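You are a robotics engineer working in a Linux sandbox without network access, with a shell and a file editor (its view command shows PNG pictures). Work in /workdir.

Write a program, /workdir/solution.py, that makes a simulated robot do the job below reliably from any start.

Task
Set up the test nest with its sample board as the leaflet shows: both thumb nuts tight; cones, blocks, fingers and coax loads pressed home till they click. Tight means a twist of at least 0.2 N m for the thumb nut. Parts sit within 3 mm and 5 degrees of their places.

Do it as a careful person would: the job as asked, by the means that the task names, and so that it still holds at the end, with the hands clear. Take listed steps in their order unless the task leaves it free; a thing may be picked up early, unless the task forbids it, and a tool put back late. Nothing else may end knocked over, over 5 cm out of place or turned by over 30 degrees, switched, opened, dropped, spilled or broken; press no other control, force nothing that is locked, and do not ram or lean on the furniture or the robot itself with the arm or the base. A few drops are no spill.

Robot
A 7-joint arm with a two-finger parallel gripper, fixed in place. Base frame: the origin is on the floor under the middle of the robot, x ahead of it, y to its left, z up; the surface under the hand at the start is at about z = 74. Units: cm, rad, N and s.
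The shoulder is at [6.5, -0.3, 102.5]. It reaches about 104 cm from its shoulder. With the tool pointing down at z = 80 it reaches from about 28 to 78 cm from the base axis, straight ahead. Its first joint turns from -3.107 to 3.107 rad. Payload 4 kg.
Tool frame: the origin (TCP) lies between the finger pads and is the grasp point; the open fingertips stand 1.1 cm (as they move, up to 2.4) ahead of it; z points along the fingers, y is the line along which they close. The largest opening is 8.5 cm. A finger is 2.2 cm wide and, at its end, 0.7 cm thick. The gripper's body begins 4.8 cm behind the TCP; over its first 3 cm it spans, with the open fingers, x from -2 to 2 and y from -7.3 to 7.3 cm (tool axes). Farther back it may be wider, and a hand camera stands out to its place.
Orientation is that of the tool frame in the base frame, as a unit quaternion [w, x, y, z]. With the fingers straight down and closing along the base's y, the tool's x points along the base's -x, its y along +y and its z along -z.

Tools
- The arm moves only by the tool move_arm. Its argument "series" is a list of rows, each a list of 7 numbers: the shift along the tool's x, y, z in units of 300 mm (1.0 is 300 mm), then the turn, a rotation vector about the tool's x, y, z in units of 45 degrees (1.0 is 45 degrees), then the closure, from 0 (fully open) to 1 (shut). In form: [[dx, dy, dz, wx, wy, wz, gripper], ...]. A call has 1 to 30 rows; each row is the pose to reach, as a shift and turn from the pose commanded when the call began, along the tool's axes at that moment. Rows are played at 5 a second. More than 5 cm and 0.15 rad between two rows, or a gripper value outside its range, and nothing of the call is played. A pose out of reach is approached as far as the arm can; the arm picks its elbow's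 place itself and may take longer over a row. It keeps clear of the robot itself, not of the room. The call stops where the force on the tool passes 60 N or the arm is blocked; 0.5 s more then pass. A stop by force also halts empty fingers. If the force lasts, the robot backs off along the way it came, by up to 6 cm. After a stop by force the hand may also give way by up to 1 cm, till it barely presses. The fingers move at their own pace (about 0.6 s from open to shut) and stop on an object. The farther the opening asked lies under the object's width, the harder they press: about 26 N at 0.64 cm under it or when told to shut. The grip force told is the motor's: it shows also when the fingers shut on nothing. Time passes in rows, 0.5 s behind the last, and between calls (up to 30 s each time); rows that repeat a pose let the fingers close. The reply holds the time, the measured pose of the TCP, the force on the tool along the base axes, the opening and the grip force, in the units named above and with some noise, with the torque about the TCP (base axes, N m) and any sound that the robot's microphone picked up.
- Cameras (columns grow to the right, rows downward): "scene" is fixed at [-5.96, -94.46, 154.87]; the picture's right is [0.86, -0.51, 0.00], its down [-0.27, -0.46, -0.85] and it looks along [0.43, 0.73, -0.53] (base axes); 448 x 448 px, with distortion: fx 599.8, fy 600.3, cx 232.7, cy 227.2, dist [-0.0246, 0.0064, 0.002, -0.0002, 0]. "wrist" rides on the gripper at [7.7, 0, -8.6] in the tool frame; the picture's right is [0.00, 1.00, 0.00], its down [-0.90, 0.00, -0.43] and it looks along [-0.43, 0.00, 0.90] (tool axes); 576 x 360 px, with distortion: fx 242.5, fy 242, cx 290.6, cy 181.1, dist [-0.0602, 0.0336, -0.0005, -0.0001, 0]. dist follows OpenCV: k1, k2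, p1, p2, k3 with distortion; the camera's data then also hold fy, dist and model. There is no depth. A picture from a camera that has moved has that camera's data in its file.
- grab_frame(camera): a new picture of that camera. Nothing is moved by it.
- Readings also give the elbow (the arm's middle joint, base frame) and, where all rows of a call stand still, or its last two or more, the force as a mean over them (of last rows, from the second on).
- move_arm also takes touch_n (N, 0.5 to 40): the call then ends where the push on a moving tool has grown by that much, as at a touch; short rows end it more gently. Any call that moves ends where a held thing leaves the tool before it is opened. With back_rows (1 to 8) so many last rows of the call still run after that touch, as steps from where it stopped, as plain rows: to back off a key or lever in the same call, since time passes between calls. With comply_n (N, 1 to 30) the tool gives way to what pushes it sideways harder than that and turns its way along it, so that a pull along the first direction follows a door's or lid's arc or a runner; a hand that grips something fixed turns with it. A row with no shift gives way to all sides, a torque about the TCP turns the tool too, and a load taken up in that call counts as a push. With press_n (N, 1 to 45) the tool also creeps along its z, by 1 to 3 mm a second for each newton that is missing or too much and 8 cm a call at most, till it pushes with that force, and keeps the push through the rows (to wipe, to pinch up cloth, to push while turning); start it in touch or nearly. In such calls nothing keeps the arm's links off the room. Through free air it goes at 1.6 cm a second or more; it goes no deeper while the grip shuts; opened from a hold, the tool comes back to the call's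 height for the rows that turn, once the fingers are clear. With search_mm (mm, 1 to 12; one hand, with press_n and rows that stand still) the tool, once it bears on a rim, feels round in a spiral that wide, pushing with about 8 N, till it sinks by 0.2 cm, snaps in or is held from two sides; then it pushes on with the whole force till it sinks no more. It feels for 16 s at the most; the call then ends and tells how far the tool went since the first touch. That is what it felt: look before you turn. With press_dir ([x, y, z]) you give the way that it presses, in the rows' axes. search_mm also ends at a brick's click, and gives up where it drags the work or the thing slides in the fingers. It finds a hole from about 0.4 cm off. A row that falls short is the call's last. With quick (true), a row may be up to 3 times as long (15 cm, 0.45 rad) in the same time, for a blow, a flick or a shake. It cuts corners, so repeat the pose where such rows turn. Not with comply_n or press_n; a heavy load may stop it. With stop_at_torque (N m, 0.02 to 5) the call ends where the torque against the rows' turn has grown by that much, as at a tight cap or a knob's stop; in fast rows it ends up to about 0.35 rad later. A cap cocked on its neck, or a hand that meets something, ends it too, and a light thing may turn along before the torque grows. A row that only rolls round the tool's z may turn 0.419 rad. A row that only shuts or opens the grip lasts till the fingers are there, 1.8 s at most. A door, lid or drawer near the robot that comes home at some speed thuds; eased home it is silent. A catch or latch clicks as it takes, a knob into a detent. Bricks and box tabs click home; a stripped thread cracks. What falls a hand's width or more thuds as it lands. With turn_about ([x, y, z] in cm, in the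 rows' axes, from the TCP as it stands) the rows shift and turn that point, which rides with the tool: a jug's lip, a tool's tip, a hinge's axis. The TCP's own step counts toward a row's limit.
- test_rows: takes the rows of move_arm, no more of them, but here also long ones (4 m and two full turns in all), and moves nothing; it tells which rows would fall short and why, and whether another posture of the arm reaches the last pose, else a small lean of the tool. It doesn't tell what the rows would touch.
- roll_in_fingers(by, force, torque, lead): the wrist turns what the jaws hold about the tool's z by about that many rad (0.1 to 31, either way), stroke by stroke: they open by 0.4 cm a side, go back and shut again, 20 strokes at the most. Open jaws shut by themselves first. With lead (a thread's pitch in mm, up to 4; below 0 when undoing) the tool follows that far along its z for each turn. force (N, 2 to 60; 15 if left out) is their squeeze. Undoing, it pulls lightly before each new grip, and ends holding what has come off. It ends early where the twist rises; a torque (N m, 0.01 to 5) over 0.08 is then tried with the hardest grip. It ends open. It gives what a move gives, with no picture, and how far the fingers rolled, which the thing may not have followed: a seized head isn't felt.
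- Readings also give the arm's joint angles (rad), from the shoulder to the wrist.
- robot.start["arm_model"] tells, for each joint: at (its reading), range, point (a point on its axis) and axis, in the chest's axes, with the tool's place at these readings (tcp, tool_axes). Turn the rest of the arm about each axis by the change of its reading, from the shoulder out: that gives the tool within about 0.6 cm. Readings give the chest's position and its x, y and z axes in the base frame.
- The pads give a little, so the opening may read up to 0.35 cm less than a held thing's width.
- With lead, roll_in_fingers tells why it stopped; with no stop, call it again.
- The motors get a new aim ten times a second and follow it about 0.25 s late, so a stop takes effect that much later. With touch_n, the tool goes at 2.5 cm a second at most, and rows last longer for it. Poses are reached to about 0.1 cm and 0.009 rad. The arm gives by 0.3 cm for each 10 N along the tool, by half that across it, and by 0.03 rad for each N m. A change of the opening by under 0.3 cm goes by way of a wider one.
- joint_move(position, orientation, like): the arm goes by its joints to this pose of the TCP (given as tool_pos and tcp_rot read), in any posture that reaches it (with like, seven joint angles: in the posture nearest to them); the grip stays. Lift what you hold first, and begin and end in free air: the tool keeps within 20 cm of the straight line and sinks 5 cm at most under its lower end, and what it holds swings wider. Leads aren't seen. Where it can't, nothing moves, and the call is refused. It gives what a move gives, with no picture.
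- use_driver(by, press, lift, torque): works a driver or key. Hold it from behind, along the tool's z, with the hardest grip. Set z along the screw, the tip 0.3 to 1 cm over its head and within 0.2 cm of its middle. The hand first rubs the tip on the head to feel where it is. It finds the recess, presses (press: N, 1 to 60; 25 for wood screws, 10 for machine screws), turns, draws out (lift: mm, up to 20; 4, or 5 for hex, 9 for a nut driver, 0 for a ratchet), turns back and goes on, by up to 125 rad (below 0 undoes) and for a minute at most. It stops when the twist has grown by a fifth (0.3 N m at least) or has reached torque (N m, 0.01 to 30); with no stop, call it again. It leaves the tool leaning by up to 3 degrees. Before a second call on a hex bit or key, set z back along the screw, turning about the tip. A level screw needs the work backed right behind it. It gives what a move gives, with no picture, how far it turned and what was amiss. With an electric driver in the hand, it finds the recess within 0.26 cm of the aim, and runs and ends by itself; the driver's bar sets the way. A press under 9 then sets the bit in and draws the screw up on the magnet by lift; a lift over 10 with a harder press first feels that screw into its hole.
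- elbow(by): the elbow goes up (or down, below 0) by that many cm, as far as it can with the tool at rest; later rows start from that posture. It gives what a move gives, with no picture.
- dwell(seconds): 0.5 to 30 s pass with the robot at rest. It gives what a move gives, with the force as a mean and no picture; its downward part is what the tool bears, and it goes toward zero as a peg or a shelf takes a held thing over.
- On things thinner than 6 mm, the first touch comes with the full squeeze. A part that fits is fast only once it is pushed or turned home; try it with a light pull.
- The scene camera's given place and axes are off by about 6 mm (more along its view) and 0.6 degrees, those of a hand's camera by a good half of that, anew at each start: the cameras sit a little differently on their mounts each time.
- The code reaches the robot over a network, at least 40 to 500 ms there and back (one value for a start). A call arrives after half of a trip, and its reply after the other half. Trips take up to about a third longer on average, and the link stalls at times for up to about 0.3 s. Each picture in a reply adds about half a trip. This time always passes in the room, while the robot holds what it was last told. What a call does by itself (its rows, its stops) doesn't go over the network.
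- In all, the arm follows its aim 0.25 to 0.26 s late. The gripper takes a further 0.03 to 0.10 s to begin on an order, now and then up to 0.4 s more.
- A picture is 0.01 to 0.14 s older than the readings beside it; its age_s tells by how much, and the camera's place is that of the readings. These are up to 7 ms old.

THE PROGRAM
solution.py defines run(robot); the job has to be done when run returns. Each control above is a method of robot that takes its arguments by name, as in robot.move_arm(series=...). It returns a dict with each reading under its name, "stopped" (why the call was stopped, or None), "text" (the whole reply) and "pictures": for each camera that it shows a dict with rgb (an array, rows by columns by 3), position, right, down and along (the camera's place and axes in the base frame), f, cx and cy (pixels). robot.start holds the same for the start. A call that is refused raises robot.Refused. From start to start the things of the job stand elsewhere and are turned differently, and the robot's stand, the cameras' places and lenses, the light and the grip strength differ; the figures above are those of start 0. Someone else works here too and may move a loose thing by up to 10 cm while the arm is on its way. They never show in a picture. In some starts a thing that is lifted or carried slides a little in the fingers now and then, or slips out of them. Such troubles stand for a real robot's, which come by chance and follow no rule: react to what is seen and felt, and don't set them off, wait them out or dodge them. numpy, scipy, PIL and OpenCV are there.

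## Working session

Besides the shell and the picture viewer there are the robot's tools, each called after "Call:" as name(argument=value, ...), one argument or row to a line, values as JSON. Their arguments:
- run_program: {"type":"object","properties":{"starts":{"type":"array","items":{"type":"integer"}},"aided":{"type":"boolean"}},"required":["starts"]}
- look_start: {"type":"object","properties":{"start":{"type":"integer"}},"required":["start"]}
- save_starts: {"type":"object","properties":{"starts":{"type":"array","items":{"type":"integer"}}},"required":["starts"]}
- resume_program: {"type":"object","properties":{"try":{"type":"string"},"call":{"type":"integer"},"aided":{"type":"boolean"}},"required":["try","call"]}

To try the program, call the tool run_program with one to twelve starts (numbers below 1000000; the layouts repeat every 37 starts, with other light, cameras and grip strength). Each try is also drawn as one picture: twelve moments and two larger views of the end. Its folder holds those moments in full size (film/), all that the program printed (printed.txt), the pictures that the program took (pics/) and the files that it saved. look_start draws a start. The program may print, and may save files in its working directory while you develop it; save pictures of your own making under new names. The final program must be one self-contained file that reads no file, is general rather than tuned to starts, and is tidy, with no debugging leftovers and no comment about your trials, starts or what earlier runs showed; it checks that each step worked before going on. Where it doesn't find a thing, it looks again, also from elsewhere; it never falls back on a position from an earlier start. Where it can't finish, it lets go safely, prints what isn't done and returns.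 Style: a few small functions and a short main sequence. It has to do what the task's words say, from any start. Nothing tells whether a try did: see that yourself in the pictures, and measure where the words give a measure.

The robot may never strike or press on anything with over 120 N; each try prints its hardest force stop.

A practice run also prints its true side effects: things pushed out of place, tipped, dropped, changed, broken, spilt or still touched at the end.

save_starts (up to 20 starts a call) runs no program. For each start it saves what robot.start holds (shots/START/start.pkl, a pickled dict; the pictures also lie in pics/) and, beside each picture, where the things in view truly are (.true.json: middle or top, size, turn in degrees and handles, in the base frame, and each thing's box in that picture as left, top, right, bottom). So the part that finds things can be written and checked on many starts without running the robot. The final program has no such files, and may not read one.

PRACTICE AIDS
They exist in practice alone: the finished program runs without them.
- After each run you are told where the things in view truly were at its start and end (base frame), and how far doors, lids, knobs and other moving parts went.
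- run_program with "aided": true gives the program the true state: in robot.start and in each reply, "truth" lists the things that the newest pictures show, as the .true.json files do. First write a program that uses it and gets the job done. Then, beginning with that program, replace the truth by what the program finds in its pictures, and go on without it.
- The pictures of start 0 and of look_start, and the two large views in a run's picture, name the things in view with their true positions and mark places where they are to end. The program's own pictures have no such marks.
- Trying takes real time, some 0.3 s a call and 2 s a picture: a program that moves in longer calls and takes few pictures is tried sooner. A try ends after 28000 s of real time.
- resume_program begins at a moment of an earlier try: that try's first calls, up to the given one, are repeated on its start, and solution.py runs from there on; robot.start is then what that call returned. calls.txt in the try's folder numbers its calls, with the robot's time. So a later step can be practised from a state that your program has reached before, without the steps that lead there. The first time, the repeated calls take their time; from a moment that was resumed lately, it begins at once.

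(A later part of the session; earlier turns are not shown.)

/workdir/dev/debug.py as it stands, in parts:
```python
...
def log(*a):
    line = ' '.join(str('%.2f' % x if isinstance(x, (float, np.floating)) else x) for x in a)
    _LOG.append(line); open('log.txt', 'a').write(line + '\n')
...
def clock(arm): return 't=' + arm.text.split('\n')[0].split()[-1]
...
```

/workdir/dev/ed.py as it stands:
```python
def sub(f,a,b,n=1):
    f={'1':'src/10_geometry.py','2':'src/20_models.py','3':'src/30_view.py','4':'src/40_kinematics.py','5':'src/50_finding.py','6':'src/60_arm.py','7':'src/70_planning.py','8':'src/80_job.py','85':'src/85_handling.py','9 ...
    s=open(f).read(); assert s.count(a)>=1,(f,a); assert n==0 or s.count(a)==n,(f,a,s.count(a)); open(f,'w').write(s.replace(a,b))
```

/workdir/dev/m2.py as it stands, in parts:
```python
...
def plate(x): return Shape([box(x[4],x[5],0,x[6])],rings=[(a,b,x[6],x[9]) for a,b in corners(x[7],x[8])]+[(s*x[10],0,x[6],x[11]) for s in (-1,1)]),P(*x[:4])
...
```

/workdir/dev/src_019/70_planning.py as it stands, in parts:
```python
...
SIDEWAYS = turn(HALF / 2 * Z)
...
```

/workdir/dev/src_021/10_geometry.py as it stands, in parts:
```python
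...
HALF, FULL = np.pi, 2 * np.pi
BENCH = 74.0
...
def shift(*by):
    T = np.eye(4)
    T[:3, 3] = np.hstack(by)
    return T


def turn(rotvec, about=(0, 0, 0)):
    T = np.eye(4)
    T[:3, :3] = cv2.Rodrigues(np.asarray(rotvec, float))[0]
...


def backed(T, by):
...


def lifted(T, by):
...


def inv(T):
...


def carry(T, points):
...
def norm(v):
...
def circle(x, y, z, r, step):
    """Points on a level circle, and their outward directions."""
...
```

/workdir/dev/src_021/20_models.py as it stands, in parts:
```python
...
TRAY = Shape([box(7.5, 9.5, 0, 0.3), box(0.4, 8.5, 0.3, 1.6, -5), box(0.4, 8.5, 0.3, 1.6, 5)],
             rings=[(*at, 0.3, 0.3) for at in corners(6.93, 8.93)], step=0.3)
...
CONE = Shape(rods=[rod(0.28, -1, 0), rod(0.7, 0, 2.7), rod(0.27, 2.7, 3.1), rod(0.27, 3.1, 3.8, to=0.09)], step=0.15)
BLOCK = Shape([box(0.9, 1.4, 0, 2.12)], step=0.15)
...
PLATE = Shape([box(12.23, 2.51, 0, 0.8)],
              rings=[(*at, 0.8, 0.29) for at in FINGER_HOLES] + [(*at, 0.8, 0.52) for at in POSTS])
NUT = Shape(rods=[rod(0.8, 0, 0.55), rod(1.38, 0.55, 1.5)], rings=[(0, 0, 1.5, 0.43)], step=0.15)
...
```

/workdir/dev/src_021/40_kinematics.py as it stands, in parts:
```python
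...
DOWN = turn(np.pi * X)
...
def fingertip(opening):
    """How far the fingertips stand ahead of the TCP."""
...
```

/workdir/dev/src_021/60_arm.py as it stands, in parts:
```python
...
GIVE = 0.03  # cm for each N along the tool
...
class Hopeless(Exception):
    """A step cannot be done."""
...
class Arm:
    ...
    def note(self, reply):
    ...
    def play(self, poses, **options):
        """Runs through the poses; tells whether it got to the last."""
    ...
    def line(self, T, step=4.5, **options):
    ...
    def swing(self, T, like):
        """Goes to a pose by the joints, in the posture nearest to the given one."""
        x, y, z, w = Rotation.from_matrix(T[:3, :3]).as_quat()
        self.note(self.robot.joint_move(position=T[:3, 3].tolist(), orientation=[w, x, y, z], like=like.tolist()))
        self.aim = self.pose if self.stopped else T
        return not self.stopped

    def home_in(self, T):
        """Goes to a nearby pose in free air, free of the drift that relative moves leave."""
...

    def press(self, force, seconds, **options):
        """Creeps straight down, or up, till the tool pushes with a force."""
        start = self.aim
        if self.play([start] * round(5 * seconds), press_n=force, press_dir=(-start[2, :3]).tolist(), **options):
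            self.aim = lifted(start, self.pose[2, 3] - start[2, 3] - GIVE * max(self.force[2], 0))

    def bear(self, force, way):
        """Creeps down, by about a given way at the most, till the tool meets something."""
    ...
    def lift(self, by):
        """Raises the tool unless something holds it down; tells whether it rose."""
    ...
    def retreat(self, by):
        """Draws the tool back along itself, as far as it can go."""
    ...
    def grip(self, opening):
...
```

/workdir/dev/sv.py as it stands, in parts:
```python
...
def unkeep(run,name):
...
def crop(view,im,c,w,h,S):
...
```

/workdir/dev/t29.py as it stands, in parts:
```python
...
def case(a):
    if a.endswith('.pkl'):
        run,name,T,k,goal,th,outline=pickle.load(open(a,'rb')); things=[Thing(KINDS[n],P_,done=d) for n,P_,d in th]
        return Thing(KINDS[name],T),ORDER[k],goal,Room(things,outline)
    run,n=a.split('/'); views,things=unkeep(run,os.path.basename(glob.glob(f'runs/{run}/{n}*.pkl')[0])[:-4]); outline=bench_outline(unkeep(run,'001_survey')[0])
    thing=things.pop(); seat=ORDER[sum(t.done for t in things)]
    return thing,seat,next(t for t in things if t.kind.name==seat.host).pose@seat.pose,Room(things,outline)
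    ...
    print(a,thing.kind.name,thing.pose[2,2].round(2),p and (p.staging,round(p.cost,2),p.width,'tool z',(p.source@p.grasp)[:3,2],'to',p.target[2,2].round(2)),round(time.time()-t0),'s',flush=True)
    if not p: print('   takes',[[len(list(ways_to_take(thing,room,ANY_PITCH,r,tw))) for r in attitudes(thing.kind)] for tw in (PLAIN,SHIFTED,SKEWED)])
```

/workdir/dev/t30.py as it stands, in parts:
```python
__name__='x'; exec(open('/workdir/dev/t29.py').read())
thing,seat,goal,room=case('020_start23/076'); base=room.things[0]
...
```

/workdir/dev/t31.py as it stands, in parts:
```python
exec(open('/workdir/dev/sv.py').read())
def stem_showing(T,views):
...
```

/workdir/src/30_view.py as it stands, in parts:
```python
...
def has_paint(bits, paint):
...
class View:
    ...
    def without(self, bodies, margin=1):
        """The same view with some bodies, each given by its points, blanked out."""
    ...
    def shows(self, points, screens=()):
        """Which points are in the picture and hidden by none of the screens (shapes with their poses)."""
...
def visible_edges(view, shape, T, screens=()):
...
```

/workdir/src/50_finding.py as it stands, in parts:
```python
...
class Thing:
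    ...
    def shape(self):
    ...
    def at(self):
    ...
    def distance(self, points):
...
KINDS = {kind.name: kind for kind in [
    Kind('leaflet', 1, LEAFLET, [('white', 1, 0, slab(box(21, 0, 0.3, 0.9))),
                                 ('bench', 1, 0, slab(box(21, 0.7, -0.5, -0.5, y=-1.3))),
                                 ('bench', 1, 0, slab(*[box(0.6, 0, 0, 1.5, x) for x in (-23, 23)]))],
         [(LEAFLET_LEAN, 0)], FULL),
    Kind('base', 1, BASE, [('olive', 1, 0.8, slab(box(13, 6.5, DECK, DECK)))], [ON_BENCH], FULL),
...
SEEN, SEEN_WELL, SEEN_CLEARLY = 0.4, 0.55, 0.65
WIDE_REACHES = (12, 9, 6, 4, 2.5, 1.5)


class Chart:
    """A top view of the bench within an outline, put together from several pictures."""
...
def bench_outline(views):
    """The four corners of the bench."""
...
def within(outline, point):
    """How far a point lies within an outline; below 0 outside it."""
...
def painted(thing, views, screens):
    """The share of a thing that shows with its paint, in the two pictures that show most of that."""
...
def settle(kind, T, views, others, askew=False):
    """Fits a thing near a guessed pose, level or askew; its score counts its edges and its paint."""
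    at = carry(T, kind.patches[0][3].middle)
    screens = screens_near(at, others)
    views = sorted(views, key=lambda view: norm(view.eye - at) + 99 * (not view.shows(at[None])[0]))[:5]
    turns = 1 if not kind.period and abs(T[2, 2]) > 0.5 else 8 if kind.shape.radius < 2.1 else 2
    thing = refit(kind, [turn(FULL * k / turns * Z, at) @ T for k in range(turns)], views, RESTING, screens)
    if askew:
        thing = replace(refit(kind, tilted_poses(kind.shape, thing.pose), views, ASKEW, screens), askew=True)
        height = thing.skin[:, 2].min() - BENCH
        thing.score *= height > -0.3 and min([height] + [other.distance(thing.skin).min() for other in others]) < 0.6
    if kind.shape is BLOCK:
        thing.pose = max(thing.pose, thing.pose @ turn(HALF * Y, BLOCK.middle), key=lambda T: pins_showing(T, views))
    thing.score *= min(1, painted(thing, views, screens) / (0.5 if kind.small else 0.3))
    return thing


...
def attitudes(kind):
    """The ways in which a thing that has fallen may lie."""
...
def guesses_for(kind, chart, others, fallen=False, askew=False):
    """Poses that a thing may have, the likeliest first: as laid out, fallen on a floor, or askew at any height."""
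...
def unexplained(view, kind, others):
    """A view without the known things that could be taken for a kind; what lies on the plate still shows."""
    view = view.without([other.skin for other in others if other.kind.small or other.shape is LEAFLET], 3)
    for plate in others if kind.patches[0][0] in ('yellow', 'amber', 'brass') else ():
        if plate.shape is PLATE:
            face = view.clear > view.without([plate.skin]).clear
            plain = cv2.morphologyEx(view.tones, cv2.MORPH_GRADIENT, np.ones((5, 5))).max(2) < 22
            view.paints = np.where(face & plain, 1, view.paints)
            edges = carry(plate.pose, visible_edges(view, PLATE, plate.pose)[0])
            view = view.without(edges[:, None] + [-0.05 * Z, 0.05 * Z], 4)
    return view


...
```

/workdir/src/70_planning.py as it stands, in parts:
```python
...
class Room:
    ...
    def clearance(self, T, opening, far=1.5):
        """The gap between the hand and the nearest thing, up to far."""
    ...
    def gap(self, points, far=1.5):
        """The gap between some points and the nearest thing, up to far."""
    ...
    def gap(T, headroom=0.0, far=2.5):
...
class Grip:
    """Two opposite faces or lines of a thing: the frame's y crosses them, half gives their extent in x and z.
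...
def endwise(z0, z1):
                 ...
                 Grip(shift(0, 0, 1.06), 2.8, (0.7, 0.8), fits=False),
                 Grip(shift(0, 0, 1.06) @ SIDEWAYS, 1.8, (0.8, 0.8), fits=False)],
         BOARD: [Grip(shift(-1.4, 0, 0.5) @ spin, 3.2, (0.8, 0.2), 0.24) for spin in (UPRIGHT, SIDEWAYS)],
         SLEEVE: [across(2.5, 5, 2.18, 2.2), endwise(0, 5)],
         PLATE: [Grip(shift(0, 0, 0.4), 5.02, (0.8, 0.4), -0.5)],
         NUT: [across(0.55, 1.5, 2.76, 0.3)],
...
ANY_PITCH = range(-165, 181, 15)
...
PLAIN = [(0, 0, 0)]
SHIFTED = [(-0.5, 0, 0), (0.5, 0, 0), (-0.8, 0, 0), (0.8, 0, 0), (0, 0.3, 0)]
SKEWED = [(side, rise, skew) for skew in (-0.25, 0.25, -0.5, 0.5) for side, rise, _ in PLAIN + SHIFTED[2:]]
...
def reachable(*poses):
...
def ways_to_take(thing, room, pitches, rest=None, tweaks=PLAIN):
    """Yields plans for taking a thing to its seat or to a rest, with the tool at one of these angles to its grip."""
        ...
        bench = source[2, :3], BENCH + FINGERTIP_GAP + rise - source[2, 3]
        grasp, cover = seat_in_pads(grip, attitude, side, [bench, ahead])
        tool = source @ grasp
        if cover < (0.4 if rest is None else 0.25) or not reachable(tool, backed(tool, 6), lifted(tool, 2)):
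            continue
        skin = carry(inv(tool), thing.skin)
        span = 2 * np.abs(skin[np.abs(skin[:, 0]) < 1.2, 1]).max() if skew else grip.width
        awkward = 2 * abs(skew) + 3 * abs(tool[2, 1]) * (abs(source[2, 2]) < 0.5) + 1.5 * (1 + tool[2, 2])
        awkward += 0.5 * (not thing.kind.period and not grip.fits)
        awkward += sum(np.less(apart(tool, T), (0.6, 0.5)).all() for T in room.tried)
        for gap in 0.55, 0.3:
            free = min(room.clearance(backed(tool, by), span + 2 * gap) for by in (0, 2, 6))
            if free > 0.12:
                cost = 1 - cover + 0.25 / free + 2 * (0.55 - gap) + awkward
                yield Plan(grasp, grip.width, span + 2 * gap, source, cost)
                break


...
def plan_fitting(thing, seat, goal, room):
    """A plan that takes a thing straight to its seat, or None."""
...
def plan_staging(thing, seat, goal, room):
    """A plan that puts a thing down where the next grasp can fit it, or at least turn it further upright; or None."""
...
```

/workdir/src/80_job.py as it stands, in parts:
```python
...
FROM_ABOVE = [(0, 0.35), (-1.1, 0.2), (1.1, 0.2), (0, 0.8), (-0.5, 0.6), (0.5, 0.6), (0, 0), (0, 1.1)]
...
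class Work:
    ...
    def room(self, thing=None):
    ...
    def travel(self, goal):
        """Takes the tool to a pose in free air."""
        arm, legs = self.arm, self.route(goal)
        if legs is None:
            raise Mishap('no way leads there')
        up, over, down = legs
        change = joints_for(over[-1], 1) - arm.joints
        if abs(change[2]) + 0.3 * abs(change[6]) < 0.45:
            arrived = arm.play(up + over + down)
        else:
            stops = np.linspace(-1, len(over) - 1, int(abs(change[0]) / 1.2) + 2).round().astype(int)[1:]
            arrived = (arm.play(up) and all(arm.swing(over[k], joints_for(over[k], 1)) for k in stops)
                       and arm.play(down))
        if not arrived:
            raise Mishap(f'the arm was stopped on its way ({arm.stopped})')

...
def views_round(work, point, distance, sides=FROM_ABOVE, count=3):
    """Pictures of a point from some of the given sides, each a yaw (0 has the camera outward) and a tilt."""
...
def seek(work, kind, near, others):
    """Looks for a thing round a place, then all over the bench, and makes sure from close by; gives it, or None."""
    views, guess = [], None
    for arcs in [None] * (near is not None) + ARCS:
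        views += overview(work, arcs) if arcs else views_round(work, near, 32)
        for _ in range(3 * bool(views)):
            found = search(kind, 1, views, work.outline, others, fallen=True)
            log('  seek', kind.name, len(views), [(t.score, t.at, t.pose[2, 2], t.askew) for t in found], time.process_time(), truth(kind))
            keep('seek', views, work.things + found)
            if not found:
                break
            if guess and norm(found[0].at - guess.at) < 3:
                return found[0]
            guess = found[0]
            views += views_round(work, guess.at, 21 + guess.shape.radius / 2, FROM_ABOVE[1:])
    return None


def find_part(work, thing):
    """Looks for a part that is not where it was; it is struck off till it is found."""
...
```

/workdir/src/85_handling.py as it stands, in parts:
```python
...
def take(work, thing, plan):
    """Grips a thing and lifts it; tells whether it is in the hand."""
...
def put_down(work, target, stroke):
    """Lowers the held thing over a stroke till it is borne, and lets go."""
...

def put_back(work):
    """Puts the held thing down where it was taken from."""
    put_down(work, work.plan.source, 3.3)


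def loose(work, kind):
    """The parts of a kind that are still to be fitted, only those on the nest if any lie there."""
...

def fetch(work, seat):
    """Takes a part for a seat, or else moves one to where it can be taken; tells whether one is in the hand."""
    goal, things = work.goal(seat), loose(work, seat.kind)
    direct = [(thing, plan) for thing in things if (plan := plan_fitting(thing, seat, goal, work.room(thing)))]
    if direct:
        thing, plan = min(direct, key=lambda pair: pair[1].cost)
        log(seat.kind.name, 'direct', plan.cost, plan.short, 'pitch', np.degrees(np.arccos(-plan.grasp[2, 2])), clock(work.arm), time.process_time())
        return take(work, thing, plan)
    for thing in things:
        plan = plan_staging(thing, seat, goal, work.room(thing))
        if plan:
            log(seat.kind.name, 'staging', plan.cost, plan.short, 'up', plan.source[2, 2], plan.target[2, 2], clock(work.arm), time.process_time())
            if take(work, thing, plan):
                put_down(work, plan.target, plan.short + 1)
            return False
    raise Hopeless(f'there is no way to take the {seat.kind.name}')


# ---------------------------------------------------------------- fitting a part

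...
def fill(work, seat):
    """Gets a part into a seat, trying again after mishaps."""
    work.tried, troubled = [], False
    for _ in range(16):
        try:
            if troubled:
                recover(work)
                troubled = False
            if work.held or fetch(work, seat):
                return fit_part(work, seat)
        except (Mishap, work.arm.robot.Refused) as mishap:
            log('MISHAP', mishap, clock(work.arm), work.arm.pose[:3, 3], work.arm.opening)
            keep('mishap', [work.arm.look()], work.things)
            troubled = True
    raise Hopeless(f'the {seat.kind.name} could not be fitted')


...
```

View /workdir/v/a.png

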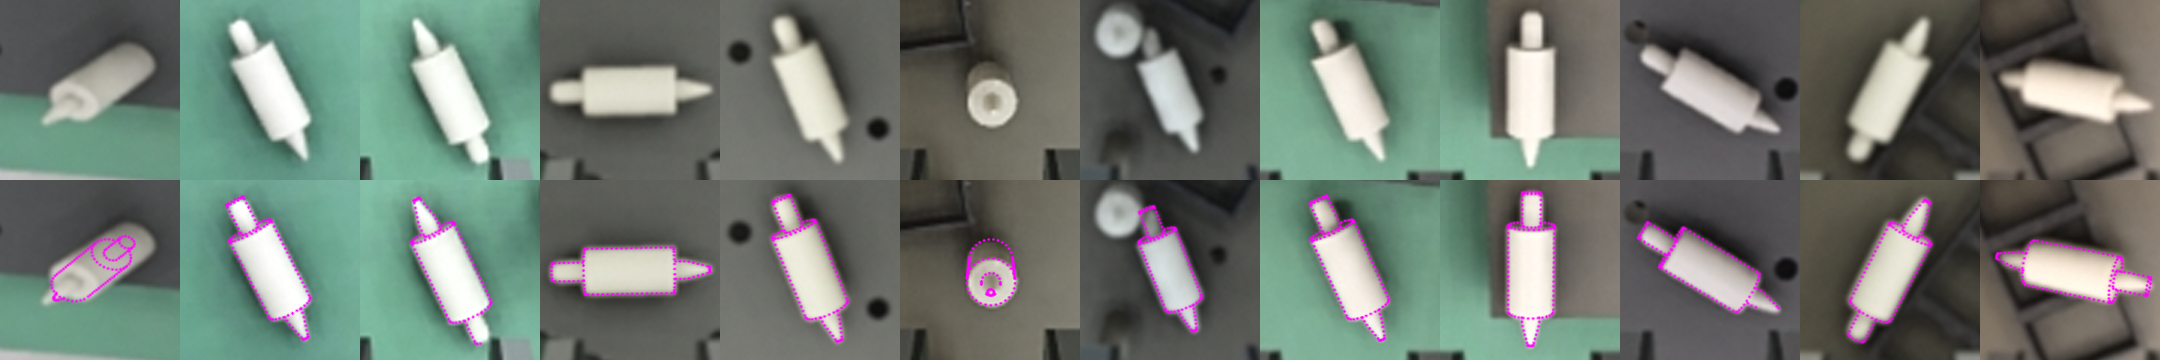

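```bash
cd /workdir && python3 - <<'E'
exec(open('dev/ed.py').read())
# arm
sub('6','''        """Goes to a pose by the joints, in the posture nearest to the given one."""
        x, y, z, w = Rotation.from_matrix(T[:3, :3]).as_quat()
        self.note(self.robot.joint_move(position=T[:3, 3].tolist(), orientation=[w, x, y, z], like=like.tolist()))
''','''        """Goes to a pose by the joints, in the posture nearest to the given one, or else straight."""
        x, y, z, w = Rotation.from_matrix(T[:3, :3]).as_quat()
        try:
            self.note(self.robot.joint_move(position=T[:3, 3].tolist(), orientation=[w, x, y, z], like=like.tolist()))
        except self.robot.Refused:
            log('  note refused', self.joints, like)
            return self.line(T)
''')
sub('6','''    def press(self, force, seconds, **options):
        """Creeps straight down, or up, till the tool pushes with a force."""
        start = self.aim
        if self.play([start] * round(5 * seconds), press_n=force, press_dir=(-start[2, :3]).tolist(), **options):
            self.aim = lifted(start, self.pose[2, 3] - start[2, 3] - GIVE * max(self.force[2], 0))
''','''    def press(self, force, seconds, slide=(0, 0, 0), **options):
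        """Creeps straight down, or up, till the tool pushes with a force; it may slide sideways meanwhile."""
        poses = [shift(share * np.array(slide)) @ self.aim for share in np.linspace(0, 1, round(5 * seconds))]
        if self.play(poses, press_n=force, press_dir=(-self.aim[2, :3]).tolist(), **options):
            self.aim = lifted(self.aim, self.pose[2, 3] - self.aim[2, 3] - GIVE * max(self.force[2], 0))
''')
sub('8',"int(abs(change[0]) / 1.2) + 2)","int(np.abs(change[:6]).max() / 0.8) + 2)")
# finding
sub('5','''        height = thing.skin[:, 2].min() - BENCH
        thing.score *= height > -0.3 and min([height] + [other.distance(thing.skin).min() for other in others]) < 0.6
''','''        gaps = [thing.skin[:, 2].min() - BENCH] + [other.distance(thing.skin).min() for other in others]
        thing.score *= gaps[0] > -0.3 and -0.45 < min(gaps) < 0.6
''')
sub('5','''    for plate in others if kind.patches[0][0] in ('yellow', 'amber', 'brass') else ():
        if plate.shape is PLATE:
            face = view.clear > view.without([plate.skin]).clear
            plain = cv2.morphologyEx(view.tones, cv2.MORPH_GRADIENT, np.ones((5, 5))).max(2) < 22
            view.paints = np.where(face & plain, 1, view.paints)
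            edges = carry(plate.pose, visible_edges(view, PLATE, plate.pose)[0])
            view = view.without(edges[:, None] + [-0.05 * Z, 0.05 * Z], 4)
    return view
''','''    for other in others:
        if other.shape in LOOK_ALIKES.get(kind.patches[0][0], ()):
            if other.shape is PLATE:
                face = view.clear > view.without([other.skin]).clear
                plain = cv2.morphologyEx(view.tones, cv2.MORPH_GRADIENT, np.ones((5, 5))).max(2) < 22
                view.paints = np.where(face & plain, 1, view.paints)
            edges = carry(other.pose, visible_edges(view, other.shape, other.pose)[0])
            view = view.without(edges[:, None] + [-0.05 * Z, 0.05 * Z], 4)
    return view
''')
sub('5',"WIDE_REACHES = (12, 9, 6, 4, 2.5, 1.5)\n","WIDE_REACHES = (12, 9, 6, 4, 2.5, 1.5)\nLOOK_ALIKES = {'yellow': [PLATE], 'amber': [PLATE], 'brass': [PLATE], 'black': [TRAY]}\n")
# planning
sub('7','''                 Grip(shift(0, 0, 1.06) @ SIDEWAYS, 1.8, (0.8, 0.8), fits=False)],''','''                 Grip(shift(0, 0, 1.06) @ SIDEWAYS, 1.8, (0.8, 0.8), fits=False),
                 replace(endwise(0, 2.6), half=(0.5, 0.9))],''')
sub('7',"PLATE: [Grip(shift(0, 0, 0.4), 5.02, (0.8, 0.4), -0.5)],","PLATE: [Grip(shift(x, 0, 0.4), 5.02, (0.8, 0.4), -0.5, x == 0) for x in (0, 3, 6)],")
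sub('7',"        awkward += 0.5 * (not thing.kind.period and not grip.fits)\n","        awkward += 0.5 * (not thing.kind.period and not grip.fits) + 0.1 * abs(grip.frame[0, 3])\n")
s=open('src/70_planning.py').read()
s+='''

def plan_dragging(thing, room):
    """Where to lay the shut fingertips on a thing, and the slide that draws it out of a tight place; or None."""
    skin = thing.skin
    top = np.r_[thing.at[:2], skin[norm((skin - thing.at)[:, :2]) < 1.5, 2].max()]
    higher = cKDTree(room.points[room.points[:, 2] > skin[:, 2].min() + 0.4])
    tight, slides = min(room.gap(skin + 0.3 * Z), 0) - 0.15, []
    for way in circle(0, 0, 0, 1, 0.26)[1]:
        for slide in np.arange(0.5, 6.1, 0.5)[:, None] * way:
            if room.gap(skin + slide + 0.3 * Z) < tight or within(room.outline, top + slide) < 3:
                break
            slides.append((min(higher.query(skin + slide)[0].min(), 3) + 0.1 * norm(slide), slide))
    slides = [slide for _, slide in sorted(slides, key=lambda pair: -pair[0])[:30] if norm(slide) > 0.9]
    for slide, tilt, yaw in itertools.product(slides, (0, 0.3, 0.6), np.arange(0, FULL, FULL / 12)):
        T = shift(top) @ turn(yaw * Z) @ turn(-tilt * Y) @ DOWN @ shift(0.9 * (tilt > 0), 0, -fingertip(0))
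        poses = [T, shift(slide / 2) @ T, shift(slide) @ T, lifted(T, 1.5), backed(lifted(T, 1.5), 3)]
        if reachable(*poses) and all(room.clearance(pose, 0) > 0.1 for pose in poses):
            return T, slide
    return None
'''
open('src/70_planning.py','w').write(s)
# job
sub('8','''            if guess and norm(found[0].at - guess.at) < 3:
                return found[0]
            guess = found[0]
            views += views_round(work, guess.at, 21 + guess.shape.radius / 2, FROM_ABOVE[1:])
    return None
''','''            if any(norm(found[0].at - place) < 3 for place in visited):
                best = found[0]
                break
            visited.append(found[0].at)
            views += views_round(work, found[0].at, 21 + kind.shape.radius / 2, FROM_ABOVE[1:])
        if best and best.score > (SEEN_WELL if kind.small else SEEN):
            break
    return best
''')
sub('8',"    views, guess = [], None\n","    views, visited, best = [], [], None\n")
s=open('src/85_handling.py').read(); a=s.index("def fetch("); b=s.index("# ---------------------------------------------------------------- fitting a part")
s=s[:a]+'''def stage(work, thing, plan):
    """Moves a thing to the open bench; one whose lie was in doubt is made out afresh there."""
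    doubtful = thing.askew
    if take(work, thing, plan):
        put_down(work, plan.target, plan.short + 1)
        if doubtful:
            find_part(work, thing)


def drag(work, thing, T, slide):
    """Draws a thing out of a tight place under the shut fingertips, and looks where it has come to lie."""
    arm = work.arm
    arm.grip(0)
    work.travel(backed(lifted(T, 1.5), 3))
    arm.home_in(lifted(T, 1.5))
    arm.bear(4, 2.2)
    log('  note drag', arm.pose[:3, 3] - T[:3, 3], arm.force, slide)
    arm.press(4, 1 + 0.6 * norm(slide), slide, touch_n=10)
    log('  note dragged', arm.pose[:3, 3] - T[:3, 3], arm.force, arm.stopped)
    arm.lift(1)
    arm.retreat(3)
    find_part(work, thing)


def fetch(work, seat):
    """Takes a part for a seat, or else moves one to where it can be taken; tells whether one is in the hand."""
    goal, things = work.goal(seat), loose(work, seat.kind)
    direct = [(thing, plan) for thing in things if (plan := plan_fitting(thing, seat, goal, work.room(thing)))]
    direct.sort(key=lambda pair: pair[1].cost)
    doubtful = direct and direct[0][0].askew and seat.kind.shape in (CONE, BLOCK, NUT)
    for thing in [direct[0][0]] if doubtful else [] if direct else things:
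        if plan := plan_staging(thing, seat, goal, work.room(thing)):
            log(seat.kind.name, 'staging', plan.cost, plan.short, 'up', plan.source[2, 2], plan.target[2, 2], clock(work.arm), time.process_time())
            return stage(work, thing, plan)
    if direct:
        log(seat.kind.name, 'direct', direct[0][1].cost, direct[0][1].short, 'pitch', np.degrees(np.arccos(-direct[0][1].grasp[2, 2])), clock(work.arm), time.process_time())
        return take(work, *direct[0])
    for thing in things:
        if plan := plan_dragging(thing, work.room(thing)):
            return drag(work, thing, *plan)
    raise Hopeless(f'there is no way to take the {seat.kind.name}')


'''+s[b:]
open('src/85_handling.py','w').write(s)
sub('85','''        put_back(work)


def fill''','''        put_back(work)
        find_part(work, thing)


def fill''')
sub('85',"for _ in range(16):","for _ in range(20):")
sub('dev/t29.py',"""    if not p: print('   takes',[[len(list(ways_to_take(thing,room,ANY_PITCH,r,tw))) for r in attitudes(thing.kind)] for tw in (PLAIN,SHIFTED,SKEWED)])""","""    t0=time.time(); d=plan_dragging(thing,room); B=room.things[0].pose; print('   drag',carry(inv(B),thing.at),d and (d[1]@B[:3,:3],d[0][:3,2]),round(time.time()-t0),flush=True)""")
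E
(python3 dev/t29.py 020_start22/053 020_start23/076 020_start18/057 dev/cases/nut* > v/o0.txt 2>&1 & python3 dev/t22.py 021_start32/055:sleeve 021_start32/058:sleeve 021_start31/049:sleeve 021_start27/057:sleeve 021_start27/058:sleeve 020_start19/088:sleeve 020_start19/089:sleeve 020_start20/079:nut >v/o1.txt 2>&1; wait); cut -c1-220 v/o0.txt v/o1.txt
```

```text
020_start22/053 green block -0.0 (True, np.float64(1.93), 2.6, 'tool z', array([-0.02, -0.26, -0.97]), 'to', np.float64(0.0)) 5 s
   drag [-0.59 -3.97  4.3 ] (array([-0.92, -5.93, -0.  ]), array([ 0., -0., -1.])) 0
020_start23/076 green block 0.0 None 17 s
   drag [ 4.44 -2.74  4.92] (array([ 1.55, -5.8 ,  0.  ]), array([ 0., -0., -1.])) 0
020_start18/057 plate 0.71 None 1 s
   drag [-0.16  4.26  5.51] (array([4.51, 3.96, 0.  ]), array([ 0., -0., -1.])) 4
dev/cases/nut_2_2.pkl nut -0.0 None 14 s
   drag [-5.84  8.12  1.38] (array([ 5.28,  2.86, -0.  ]), array([ 0., -0., -1.])) 1
021_start32/055 sleeve 3 old (array([53.27, -5.44, 75.09]), np.float64(-0.0)) new [(0.58, array([53.13, -8.25, 75.39]), -0.0, False)] 13 s ', [])
021_start32/058 sleeve 24 old None new [(0.77, array([ 61.55, -23.58,  76.5 ]), 1.0, False)] 7 s ', [])
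021_start31/049 sleeve 3 old (array([ 44.44, -19.03,  75.09]), np.float64(0.0)) new [(0.78, array([42.02, 14.3 , 76.5 ]), 1.0, False)] 4 s ', [])
021_start27/057 sleeve 3 old (array([ 49.42, -27.37,  75.39]), np.float64(-0.0)) new [(0.87, array([ 54.98, -40.83,  75.09]), -0.0, False)] 8 s ', [])
021_start27/058 sleeve 6 old (array([ 49.37, -16.74,  75.09]), np.float64(-0.0)) new [(0.79, array([ 55.03, -40.85,  75.09]), -0.0, False)] 7 s ', [])
020_start19/088 sleeve 3 old (array([ 49.35, -18.68,  75.39]), np.float64(-0.0)) new [(0.52, array([ 49.4 , -19.01,  75.09]), 0.0, False)] 21 s ', [([49.3, 12.6, 75.0], 90), ([58.3, 36.1, 76.5], 0)])
020_start19/089 sleeve 6 old (array([ 49.33, -18.94,  75.09]), np.float64(-0.0)) new [(0.56, array([ 49.1 , -46.21,  76.35]), -0.11, True)] 20 s ', [([49.3, 12.6, 75.0], 90), ([58.3, 36.1, 76.5], 0)])
020_start20/079 nut 6 old (array([50.68, 12.26, 77.61]), np.float64(1.0)) new [(0.65, array([50.71, 12.21, 78.15]), -1.0, False)] 43 s ', [([67.9, 8.8, 74.7], 0), ([50.7, 12.2, 78.1], 180)])
```

```bash
cd /workdir && cat > dev/t24.py <<'E'
# why is a thing at a true place not found: run/NNN kind x,y,z
exec(open('/workdir/dev/sv.py').read())
run,n=sys.argv[1].split('/'); kind=KINDS[sys.argv[2].replace('_',' ')]; at=np.array(eval(sys.argv[3]),float)
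views,things=unkeep(run,os.path.basename(glob.glob(f'runs/{run}/{n}*.pkl')[0])[:-4]); outline=bench_outline(unkeep(run,'001_survey')[0])
if things[-1].kind is kind and not things[-1].done and len(sys.argv)<5: things.pop()
vs=[unexplained(v,kind,things) for v in views]; chart=Chart(vs,outline,0.4)
for askew in False,True:
    g=guesses_for(kind,chart,things,True,askew); near=[(i,T) for i,T in enumerate(g) if norm((carry(T,kind.shape.middle)-at)[:2])<2.5]
    print('guesses',len(g),[i for i,_ in near])
    for i,T in near[:4]:
        t=settle(kind,T,vs,things,askew); print(i,carry(T,kind.shape.middle),T[2,2].round(1),'->',t.at,t.pose[2,2].round(2),round(t.score,2),round(painted(t,vs,[]),2))
v=[v for v in sorted(views,key=lambda v:norm(v.eye-at)) if v.shows(at[None])[0]][:4]; print([u.at(u.rgb,at[None]) for u in v])
cv2.imwrite('v/a.png',np.vstack([np.hstack([crop(u,cv2.resize(im(u),None,fx=3,fy=3,interpolation=0),at,240,240,3) for u in v]) for im in (lambda u:u.rgb[:,:,::-1].copy(),lambda u:np.dstack([(has_paint(u.paints,kind.patches[0][0])*255).astype(np.uint8)]*3))]))
E
python3 dev/t24.py 020_start19/089 sleeve 49.3,12.6,75
```

```text
guesses 157 [12, 29, 30]
12 [49.4  12.4  75.09] 0.0 -> [49.6  12.92 75.09] -0.0 0.47 0.64
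29 [50.6 10.8 76.5] 1.0 -> [50.59 10.61 76.5 ] 1.0 0.23 0.86
30 [50.6 10.8 76.5] 1.0 -> [50.59 10.61 76.5 ] 1.0 0.23 0.86
guesses 276 [53, 56, 62, 83, 84, 95, 97, 98, 122, 163, 172, 191, 198, 200, 241]
53 [49.4  12.4  75.39] 0.0 -> [50.3  12.1  75.56] 0.05 0.6 0.73
56 [49.8  11.6  76.72] 0.0 -> [49.73 11.83 76.47] -0.01 0.44 0.7
62 [49.4  11.6  78.06] 0.0 -> [49.67 12.57 76.21] -0.34 0.42 0.6
83 [50.2  10.4  79.47] 1.0 -> [50.66 10.64 79.96] 0.99 0.3 0.76
[array([[46, 50, 56]], dtype=uint8), array([[55, 59, 65]], dtype=uint8)]
```

View /workdir/v/a.png

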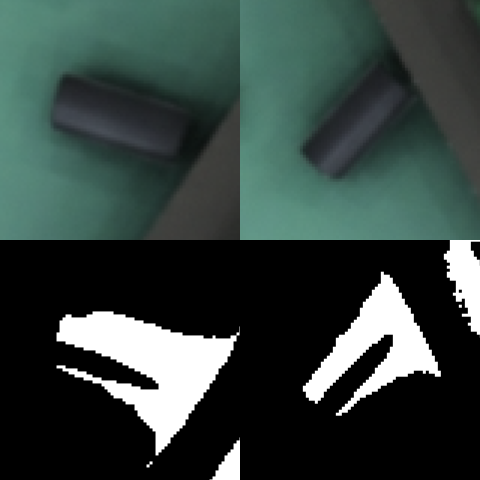

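```bash
cd /workdir && wc -l src/*.py dev/debug.py && cat dev/build.sh && cat dev/ed.py && cat src/10_geometry.py src/20_models.py
```

```text
  191 src/10_geometry.py
   34 src/20_models.py
  188 src/30_view.py
   50 src/40_kinematics.py
  303 src/50_finding.py
  105 src/60_arm.py
  338 src/70_planning.py
  192 src/80_job.py
  300 src/85_handling.py
   17 src/90_main.py
   40 dev/debug.py
 1758 total
#!/bin/bash
# usage: build.sh [runfile]  - development build
cd /workdir; cat src/[1-8]*.py dev/debug.py ${1:-src/90_main.py} > solution.py; python3 -c "exec(open('solution.py').read())" && wc -l solution.py
def sub(f,a,b,n=1):
    f={'1':'src/10_geometry.py','2':'src/20_models.py','3':'src/30_view.py','4':'src/40_kinematics.py','5':'src/50_finding.py','6':'src/60_arm.py','7':'src/70_planning.py','8':'src/80_job.py','85':'src/85_handling.py','9':'src/90_main.py'}.get(f,f)
    s=open(f).read(); assert s.count(a)>=1,(f,a); assert n==0 or s.count(a)==n,(f,a,s.count(a)); open(f,'w').write(s.replace(a,b))
"""Sets up the test nest as its leaflet shows. Lengths are in cm, angles in rad, forces in N."""
import copy
import itertools
from dataclasses import dataclass, replace

import cv2
import numpy as np
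from scipy.spatial import cKDTree
from scipy.spatial.transform import Rotation

cv2.setNumThreads(1)
X, Y, Z = np.eye(3)
HALF, FULL = np.pi, 2 * np.pi
BENCH = 74.0


# ---------------------------------------------------------------- poses (4 x 4 matrices)

def shift(*by):
    T = np.eye(4)
    T[:3, 3] = np.hstack(by)
    return T


def turn(rotvec, about=(0, 0, 0)):
    T = np.eye(4)
    T[:3, :3] = cv2.Rodrigues(np.asarray(rotvec, float))[0]
    T[:3, 3] = about - T[:3, :3] @ about
    return T


def backed(T, by):
    return T @ shift(0, 0, -by)


def lifted(T, by):
    return shift(0, 0, by) @ T


def inv(T):
    return np.linalg.inv(T)


def carry(T, points):
    return np.asarray(points) @ T[:3, :3].T + T[:3, 3]


def rotvec(T):
    return Rotation.from_matrix(T[:3, :3]).as_rotvec()


def norm(v):
    return np.sqrt(np.einsum('...i,...i', v, v))


def unit(v):
    return v / np.maximum(norm(v), 1e-9)[..., None]


def wrap(angle):
    return (angle + np.pi) % (2 * np.pi) - np.pi


def heading(v):
    return np.arctan2(v[1], v[0])


def apart(A, B):
    """Distance and angle between two poses."""
    return norm(A[:3, 3] - B[:3, 3]), norm(rotvec(inv(A) @ B))


def between(A, B, share):
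    T = A @ turn(share * rotvec(inv(A) @ B))
    T[:3, 3] = A[:3, 3] + share * (B[:3, 3] - A[:3, 3])
    return T


def spread(lo, hi, step):
    return np.linspace(lo, hi, max(2, int(np.ceil(abs(hi - lo) / step)) + 1))


def circle(x, y, z, r, step):
    """Points on a level circle, and their outward directions."""
    a = np.linspace(0, 2 * np.pi, max(14, int(2 * np.pi * r / step)), endpoint=False)
    out = np.column_stack([np.cos(a), np.sin(a), 0 * a])
    return np.array([x, y, z]) + r * out, out


# ---------------------------------------------------------------- shapes

class Shape:
    """A body of boxes (x0, x1, y0, y1, z0, z1) and upright rods (x, y, z0, z1, r0, r1).

    Rings (x, y, z, r) are the rims of holes and screws that show from above.
    """

    def __init__(self, boxes=(), rods=(), rings=(), step=0.25):
        self.boxes = np.array(boxes, float).reshape(-1, 3, 2)
        self.rods = np.array(rods, float).reshape(-1, 6)
        self.rings, self.step = rings, step
        self.skin = self._skin(2 * step)
        self.middle = (self.skin.min(0) + self.skin.max(0)) / 2
        self.radius = norm(self.skin - self.middle).max()
        self.creases = [np.vstack(column) for column in zip(*self._creases())]

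    def _skin(self, step):
        points = []
        for box in self.boxes:
            grid = np.stack(np.meshgrid(*[spread(*side, step) for side in box]), -1).reshape(-1, 3)
            points.append(grid[np.isclose(grid[:, :, None], box).any((1, 2))])
        for x, y, z0, z1, r0, r1 in self.rods:
            points += [circle(x, y, z, np.interp(z, (z0, z1), (r0, r1)), step)[0] for z in spread(z0, z1, step)]
        return np.vstack(points)

    def _creases(self):
        """Yields edge points with their direction and the normals of the two faces that meet there."""
        for box, k, i, j in itertools.product(self.boxes, range(3), (0, 1), (0, 1)):
            a, b = (k + 1) % 3, (k + 2) % 3
            along = spread(*box[k], self.step)
            points = np.zeros((len(along) - 1, 3))
            points[:, k], points[:, a], points[:, b] = (along[1:] + along[:-1]) / 2, box[a, i], box[b, j]
            axes = np.eye(3)[:, None] + 0 * points
            yield points, axes[k], (2 * i - 1) * axes[a], (2 * j - 1) * axes[b]
        for x, y, z0, z1, r0, r1 in self.rods:
            for z, r, face, joined in ((z0, r0, -Z, (3, 5)), (z1, r1, Z, (2, 4))):
                if not any(np.allclose(rod[[0, 1, *joined]], (x, y, z, r)) for rod in self.rods):
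                    points, out = circle(x, y, z, r, self.step)
                    yield points, np.cross(Z, out), out, face + 0 * out
        for ring in self.rings:
            points, out = circle(*ring, self.step / 2)
            yield points, np.cross(Z, out), Z + 0 * out, Z + 0 * out

    def edges(self, eye):
        """The points and directions of the edges that face an eye."""
        points, along, first, second = self.creases
        seen = (((eye - points) * first).sum(1) > 0) | (((eye - points) * second).sum(1) > 0)
        points, along = [points[seen]], [along[seen]]
        for x, y, z0, z1, r0, r1 in self.rods:
            to_eye = eye - (x, y, z0)
            cosine = (r0 + (r1 - r0) * to_eye[2] / (z1 - z0)) / max(norm(to_eye[:2]), 1e-6)
            for side in (-1, 1) if abs(cosine) < 1 else ():
                angle = heading(to_eye) + side * np.arccos(cosine)
                out = np.array([np.cos(angle), np.sin(angle), 0])
                a, b = (x, y, z0) + r0 * out, (x, y, z1) + r1 * out
                share = spread(0, 1, self.step / (z1 - z0))
                points.append(a + (share[1:] + share[:-1])[:, None] / 2 * (b - a))
                along.append(unit(b - a) + 0 * points[-1])
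        return np.vstack(points), np.vstack(along)

    def distance(self, points):
        """How far points lie from the body; below 0 inside it."""
        nearest = np.full(len(points), np.inf)
        for box in self.boxes:
            over = np.abs(points - box.mean(1)) - (box[:, 1] - box[:, 0]) / 2
            nearest = np.minimum(nearest, norm(np.maximum(over, 0)) + np.minimum(over.max(1), 0))
        for x, y, z0, z1, r0, r1 in self.rods:
            side = np.hypot(points[:, 0] - x, points[:, 1] - y) - np.interp(points[:, 2], (z0, z1), (r0, r1))
            end = np.maximum(z0 - points[:, 2], points[:, 2] - z1)
            outside = np.hypot(np.maximum(side, 0), np.maximum(end, 0))
            nearest = np.minimum(nearest, outside + np.minimum(np.maximum(side, end), 0))
        return nearest

    def hides(self, points, eye):
        """Which points the body hides from an eye."""
        rays = eye - points
        rays = np.where(np.abs(rays) < 1e-9, 1e-9, rays)
        hidden = np.zeros(len(points), bool)
        start = 0.06 / norm(rays)
        for box in self.boxes:
            a, b = (box[:, 0] + 0.01 - points) / rays, (box[:, 1] - 0.01 - points) / rays
            hidden |= np.maximum(np.minimum(a, b).max(1), start) < np.minimum(np.maximum(a, b).min(1), 1)
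        for x, y, z0, z1, r0, r1 in self.rods:
            a, b = (z0 + 0.01 - points[:, 2]) / rays[:, 2], (z1 - 0.01 - points[:, 2]) / rays[:, 2]
            lo, hi = np.maximum(np.minimum(a, b), start), np.minimum(np.maximum(a, b), 1)
            closest = np.clip((((x, y) - points[:, :2]) * rays[:, :2]).sum(1) / (rays[:, :2] ** 2).sum(1), lo, hi)
            at = points + closest[:, None] * rays
            hidden |= (lo < hi) & (norm(at[:, :2] - (x, y)) < np.interp(at[:, 2], (z0, z1), (r0, r1)) - 0.03)
        return hidden


def box(half_x, half_y, z0, z1, x=0.0, y=0.0):
    return x - half_x, x + half_x, y - half_y, y + half_y, z0, z1


def rod(r, z0, z1, x=0.0, y=0.0, to=None):
    return x, y, z0, z1, r, r if to is None else to


def corners(x, y):
    return [(-x, y), (x, y), (-x, -y), (x, -y)]


# ---------------------------------------------------------------- the things of the job

DECK, BOARD_SEAT, PLATE_SEAT, PLATE_TOP, POST_TOP = 3.4, 6.1, 8.4, 9.2, 10.7
CONE_HOLES, FINGER_HOLES = corners(6.4, 2.0), corners(4.4, 1.3)
POSTS, JACKS = [(-10.5, 0), (10.5, 0)], [(-3.0, -5.0), (3.0, -5.0)]
POCKETS = {'yellow': -3.75, 'red': -1.25, 'blue': 1.25, 'green': 3.75}
THREAD_PITCH_MM, NUT_TORQUE = 1.25, 0.35
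CONE_STANDS = [(x, -2.5) for x in (-7.5, -2.5, 2.5, 7.5)]

BASE = Shape([box(13, 6.5, 0, DECK), box(4.95, 1.7, DECK, DECK + 0.6)],
             [part for at in POSTS for part in (rod(0.5, DECK, 9.1, *at), rod(0.4, 9.1, POST_TOP, *at))]
             + [part for at in JACKS for part in (rod(0.5, DECK, 3.65, *at), rod(0.25, 3.65, 4.6, *at))],
             [(*at, DECK, 0.3) for at in CONE_HOLES] + [(*at, DECK, 0.36) for at in corners(11.53, 5.02)], 0.3)
HOLDER = Shape([box(9.7, 4.5, 0.3, 3.4), box(11.5, 4.5, 0, 0.3)],
               rings=[(x, -y, 3.4, 0.3) for x, y in CONE_STANDS], step=0.3)
TRAY = Shape([box(7.5, 9.5, 0, 0.3), box(0.4, 8.5, 0.3, 1.6, -5), box(0.4, 8.5, 0.3, 1.6, 5)],
             rings=[(*at, 0.3, 0.3) for at in corners(6.93, 8.93)], step=0.3)
LEAFLET = Shape([(-21.2, 21.2, 0, 0.3, 0, 30.4)], step=0.5)
LEAFLET_LEAN = turn(np.radians(-30) * X)
CONE = Shape(rods=[rod(0.28, -1, 0), rod(0.7, 0, 2.7), rod(0.27, 2.7, 3.1), rod(0.27, 3.1, 3.8, to=0.09)], step=0.15)
BLOCK = Shape([box(0.9, 1.4, 0, 2.12)], step=0.15)
BLOCK_PINS = np.array([(*at, 2.25) for at in corners(0.4, 0.3) + corners(0.4, 0.9)])
BOARD = Shape([box(7.5, 2.9, 0, 0.16), box(1.6, 1.6, 0.16, 0.72, -1.4), box(0.9, 0.6, 0.16, 1.13, 2.1, -1.9),
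               box(0.8, 0.8, 0.16, 0.3, 2.0, 0.9)], rings=[(*at, 0.16, 0.33) for at in CONE_HOLES])
SLEEVE = Shape(rods=[rod(1.09, 0, 5)], rings=[(0, 0, 5, 0.54)], step=0.15)
PLATE = Shape([box(12.23, 2.51, 0, 0.8)],
              rings=[(*at, 0.8, 0.29) for at in FINGER_HOLES] + [(*at, 0.8, 0.52) for at in POSTS])
NUT = Shape(rods=[rod(0.8, 0, 0.55), rod(1.38, 0.55, 1.5)], rings=[(0, 0, 1.5, 0.43)], step=0.15)
FINGER = Shape(rods=[rod(0.11, -2.9, -1.9, to=0.29), rod(0.29, -1.9, 0), rod(0.69, 0, 1.37)], step=0.15)
LOAD = Shape(rods=[rod(0.72, 0, 1.05), rod(0.6, 1.05, 2.03), rod(0.62, 2.03, 2.33)], step=0.15)
TOPS = {CONE: (0, 0, 3.8), BLOCK: (0, 0, 2.6), BOARD: (-1.4, 0, 0.72), PLATE: (0, 0, 0.8), NUT: (0, 0, 1.5),
        FINGER: (0, 0, 1.37), LOAD: (0, 0, 2.33)}
```

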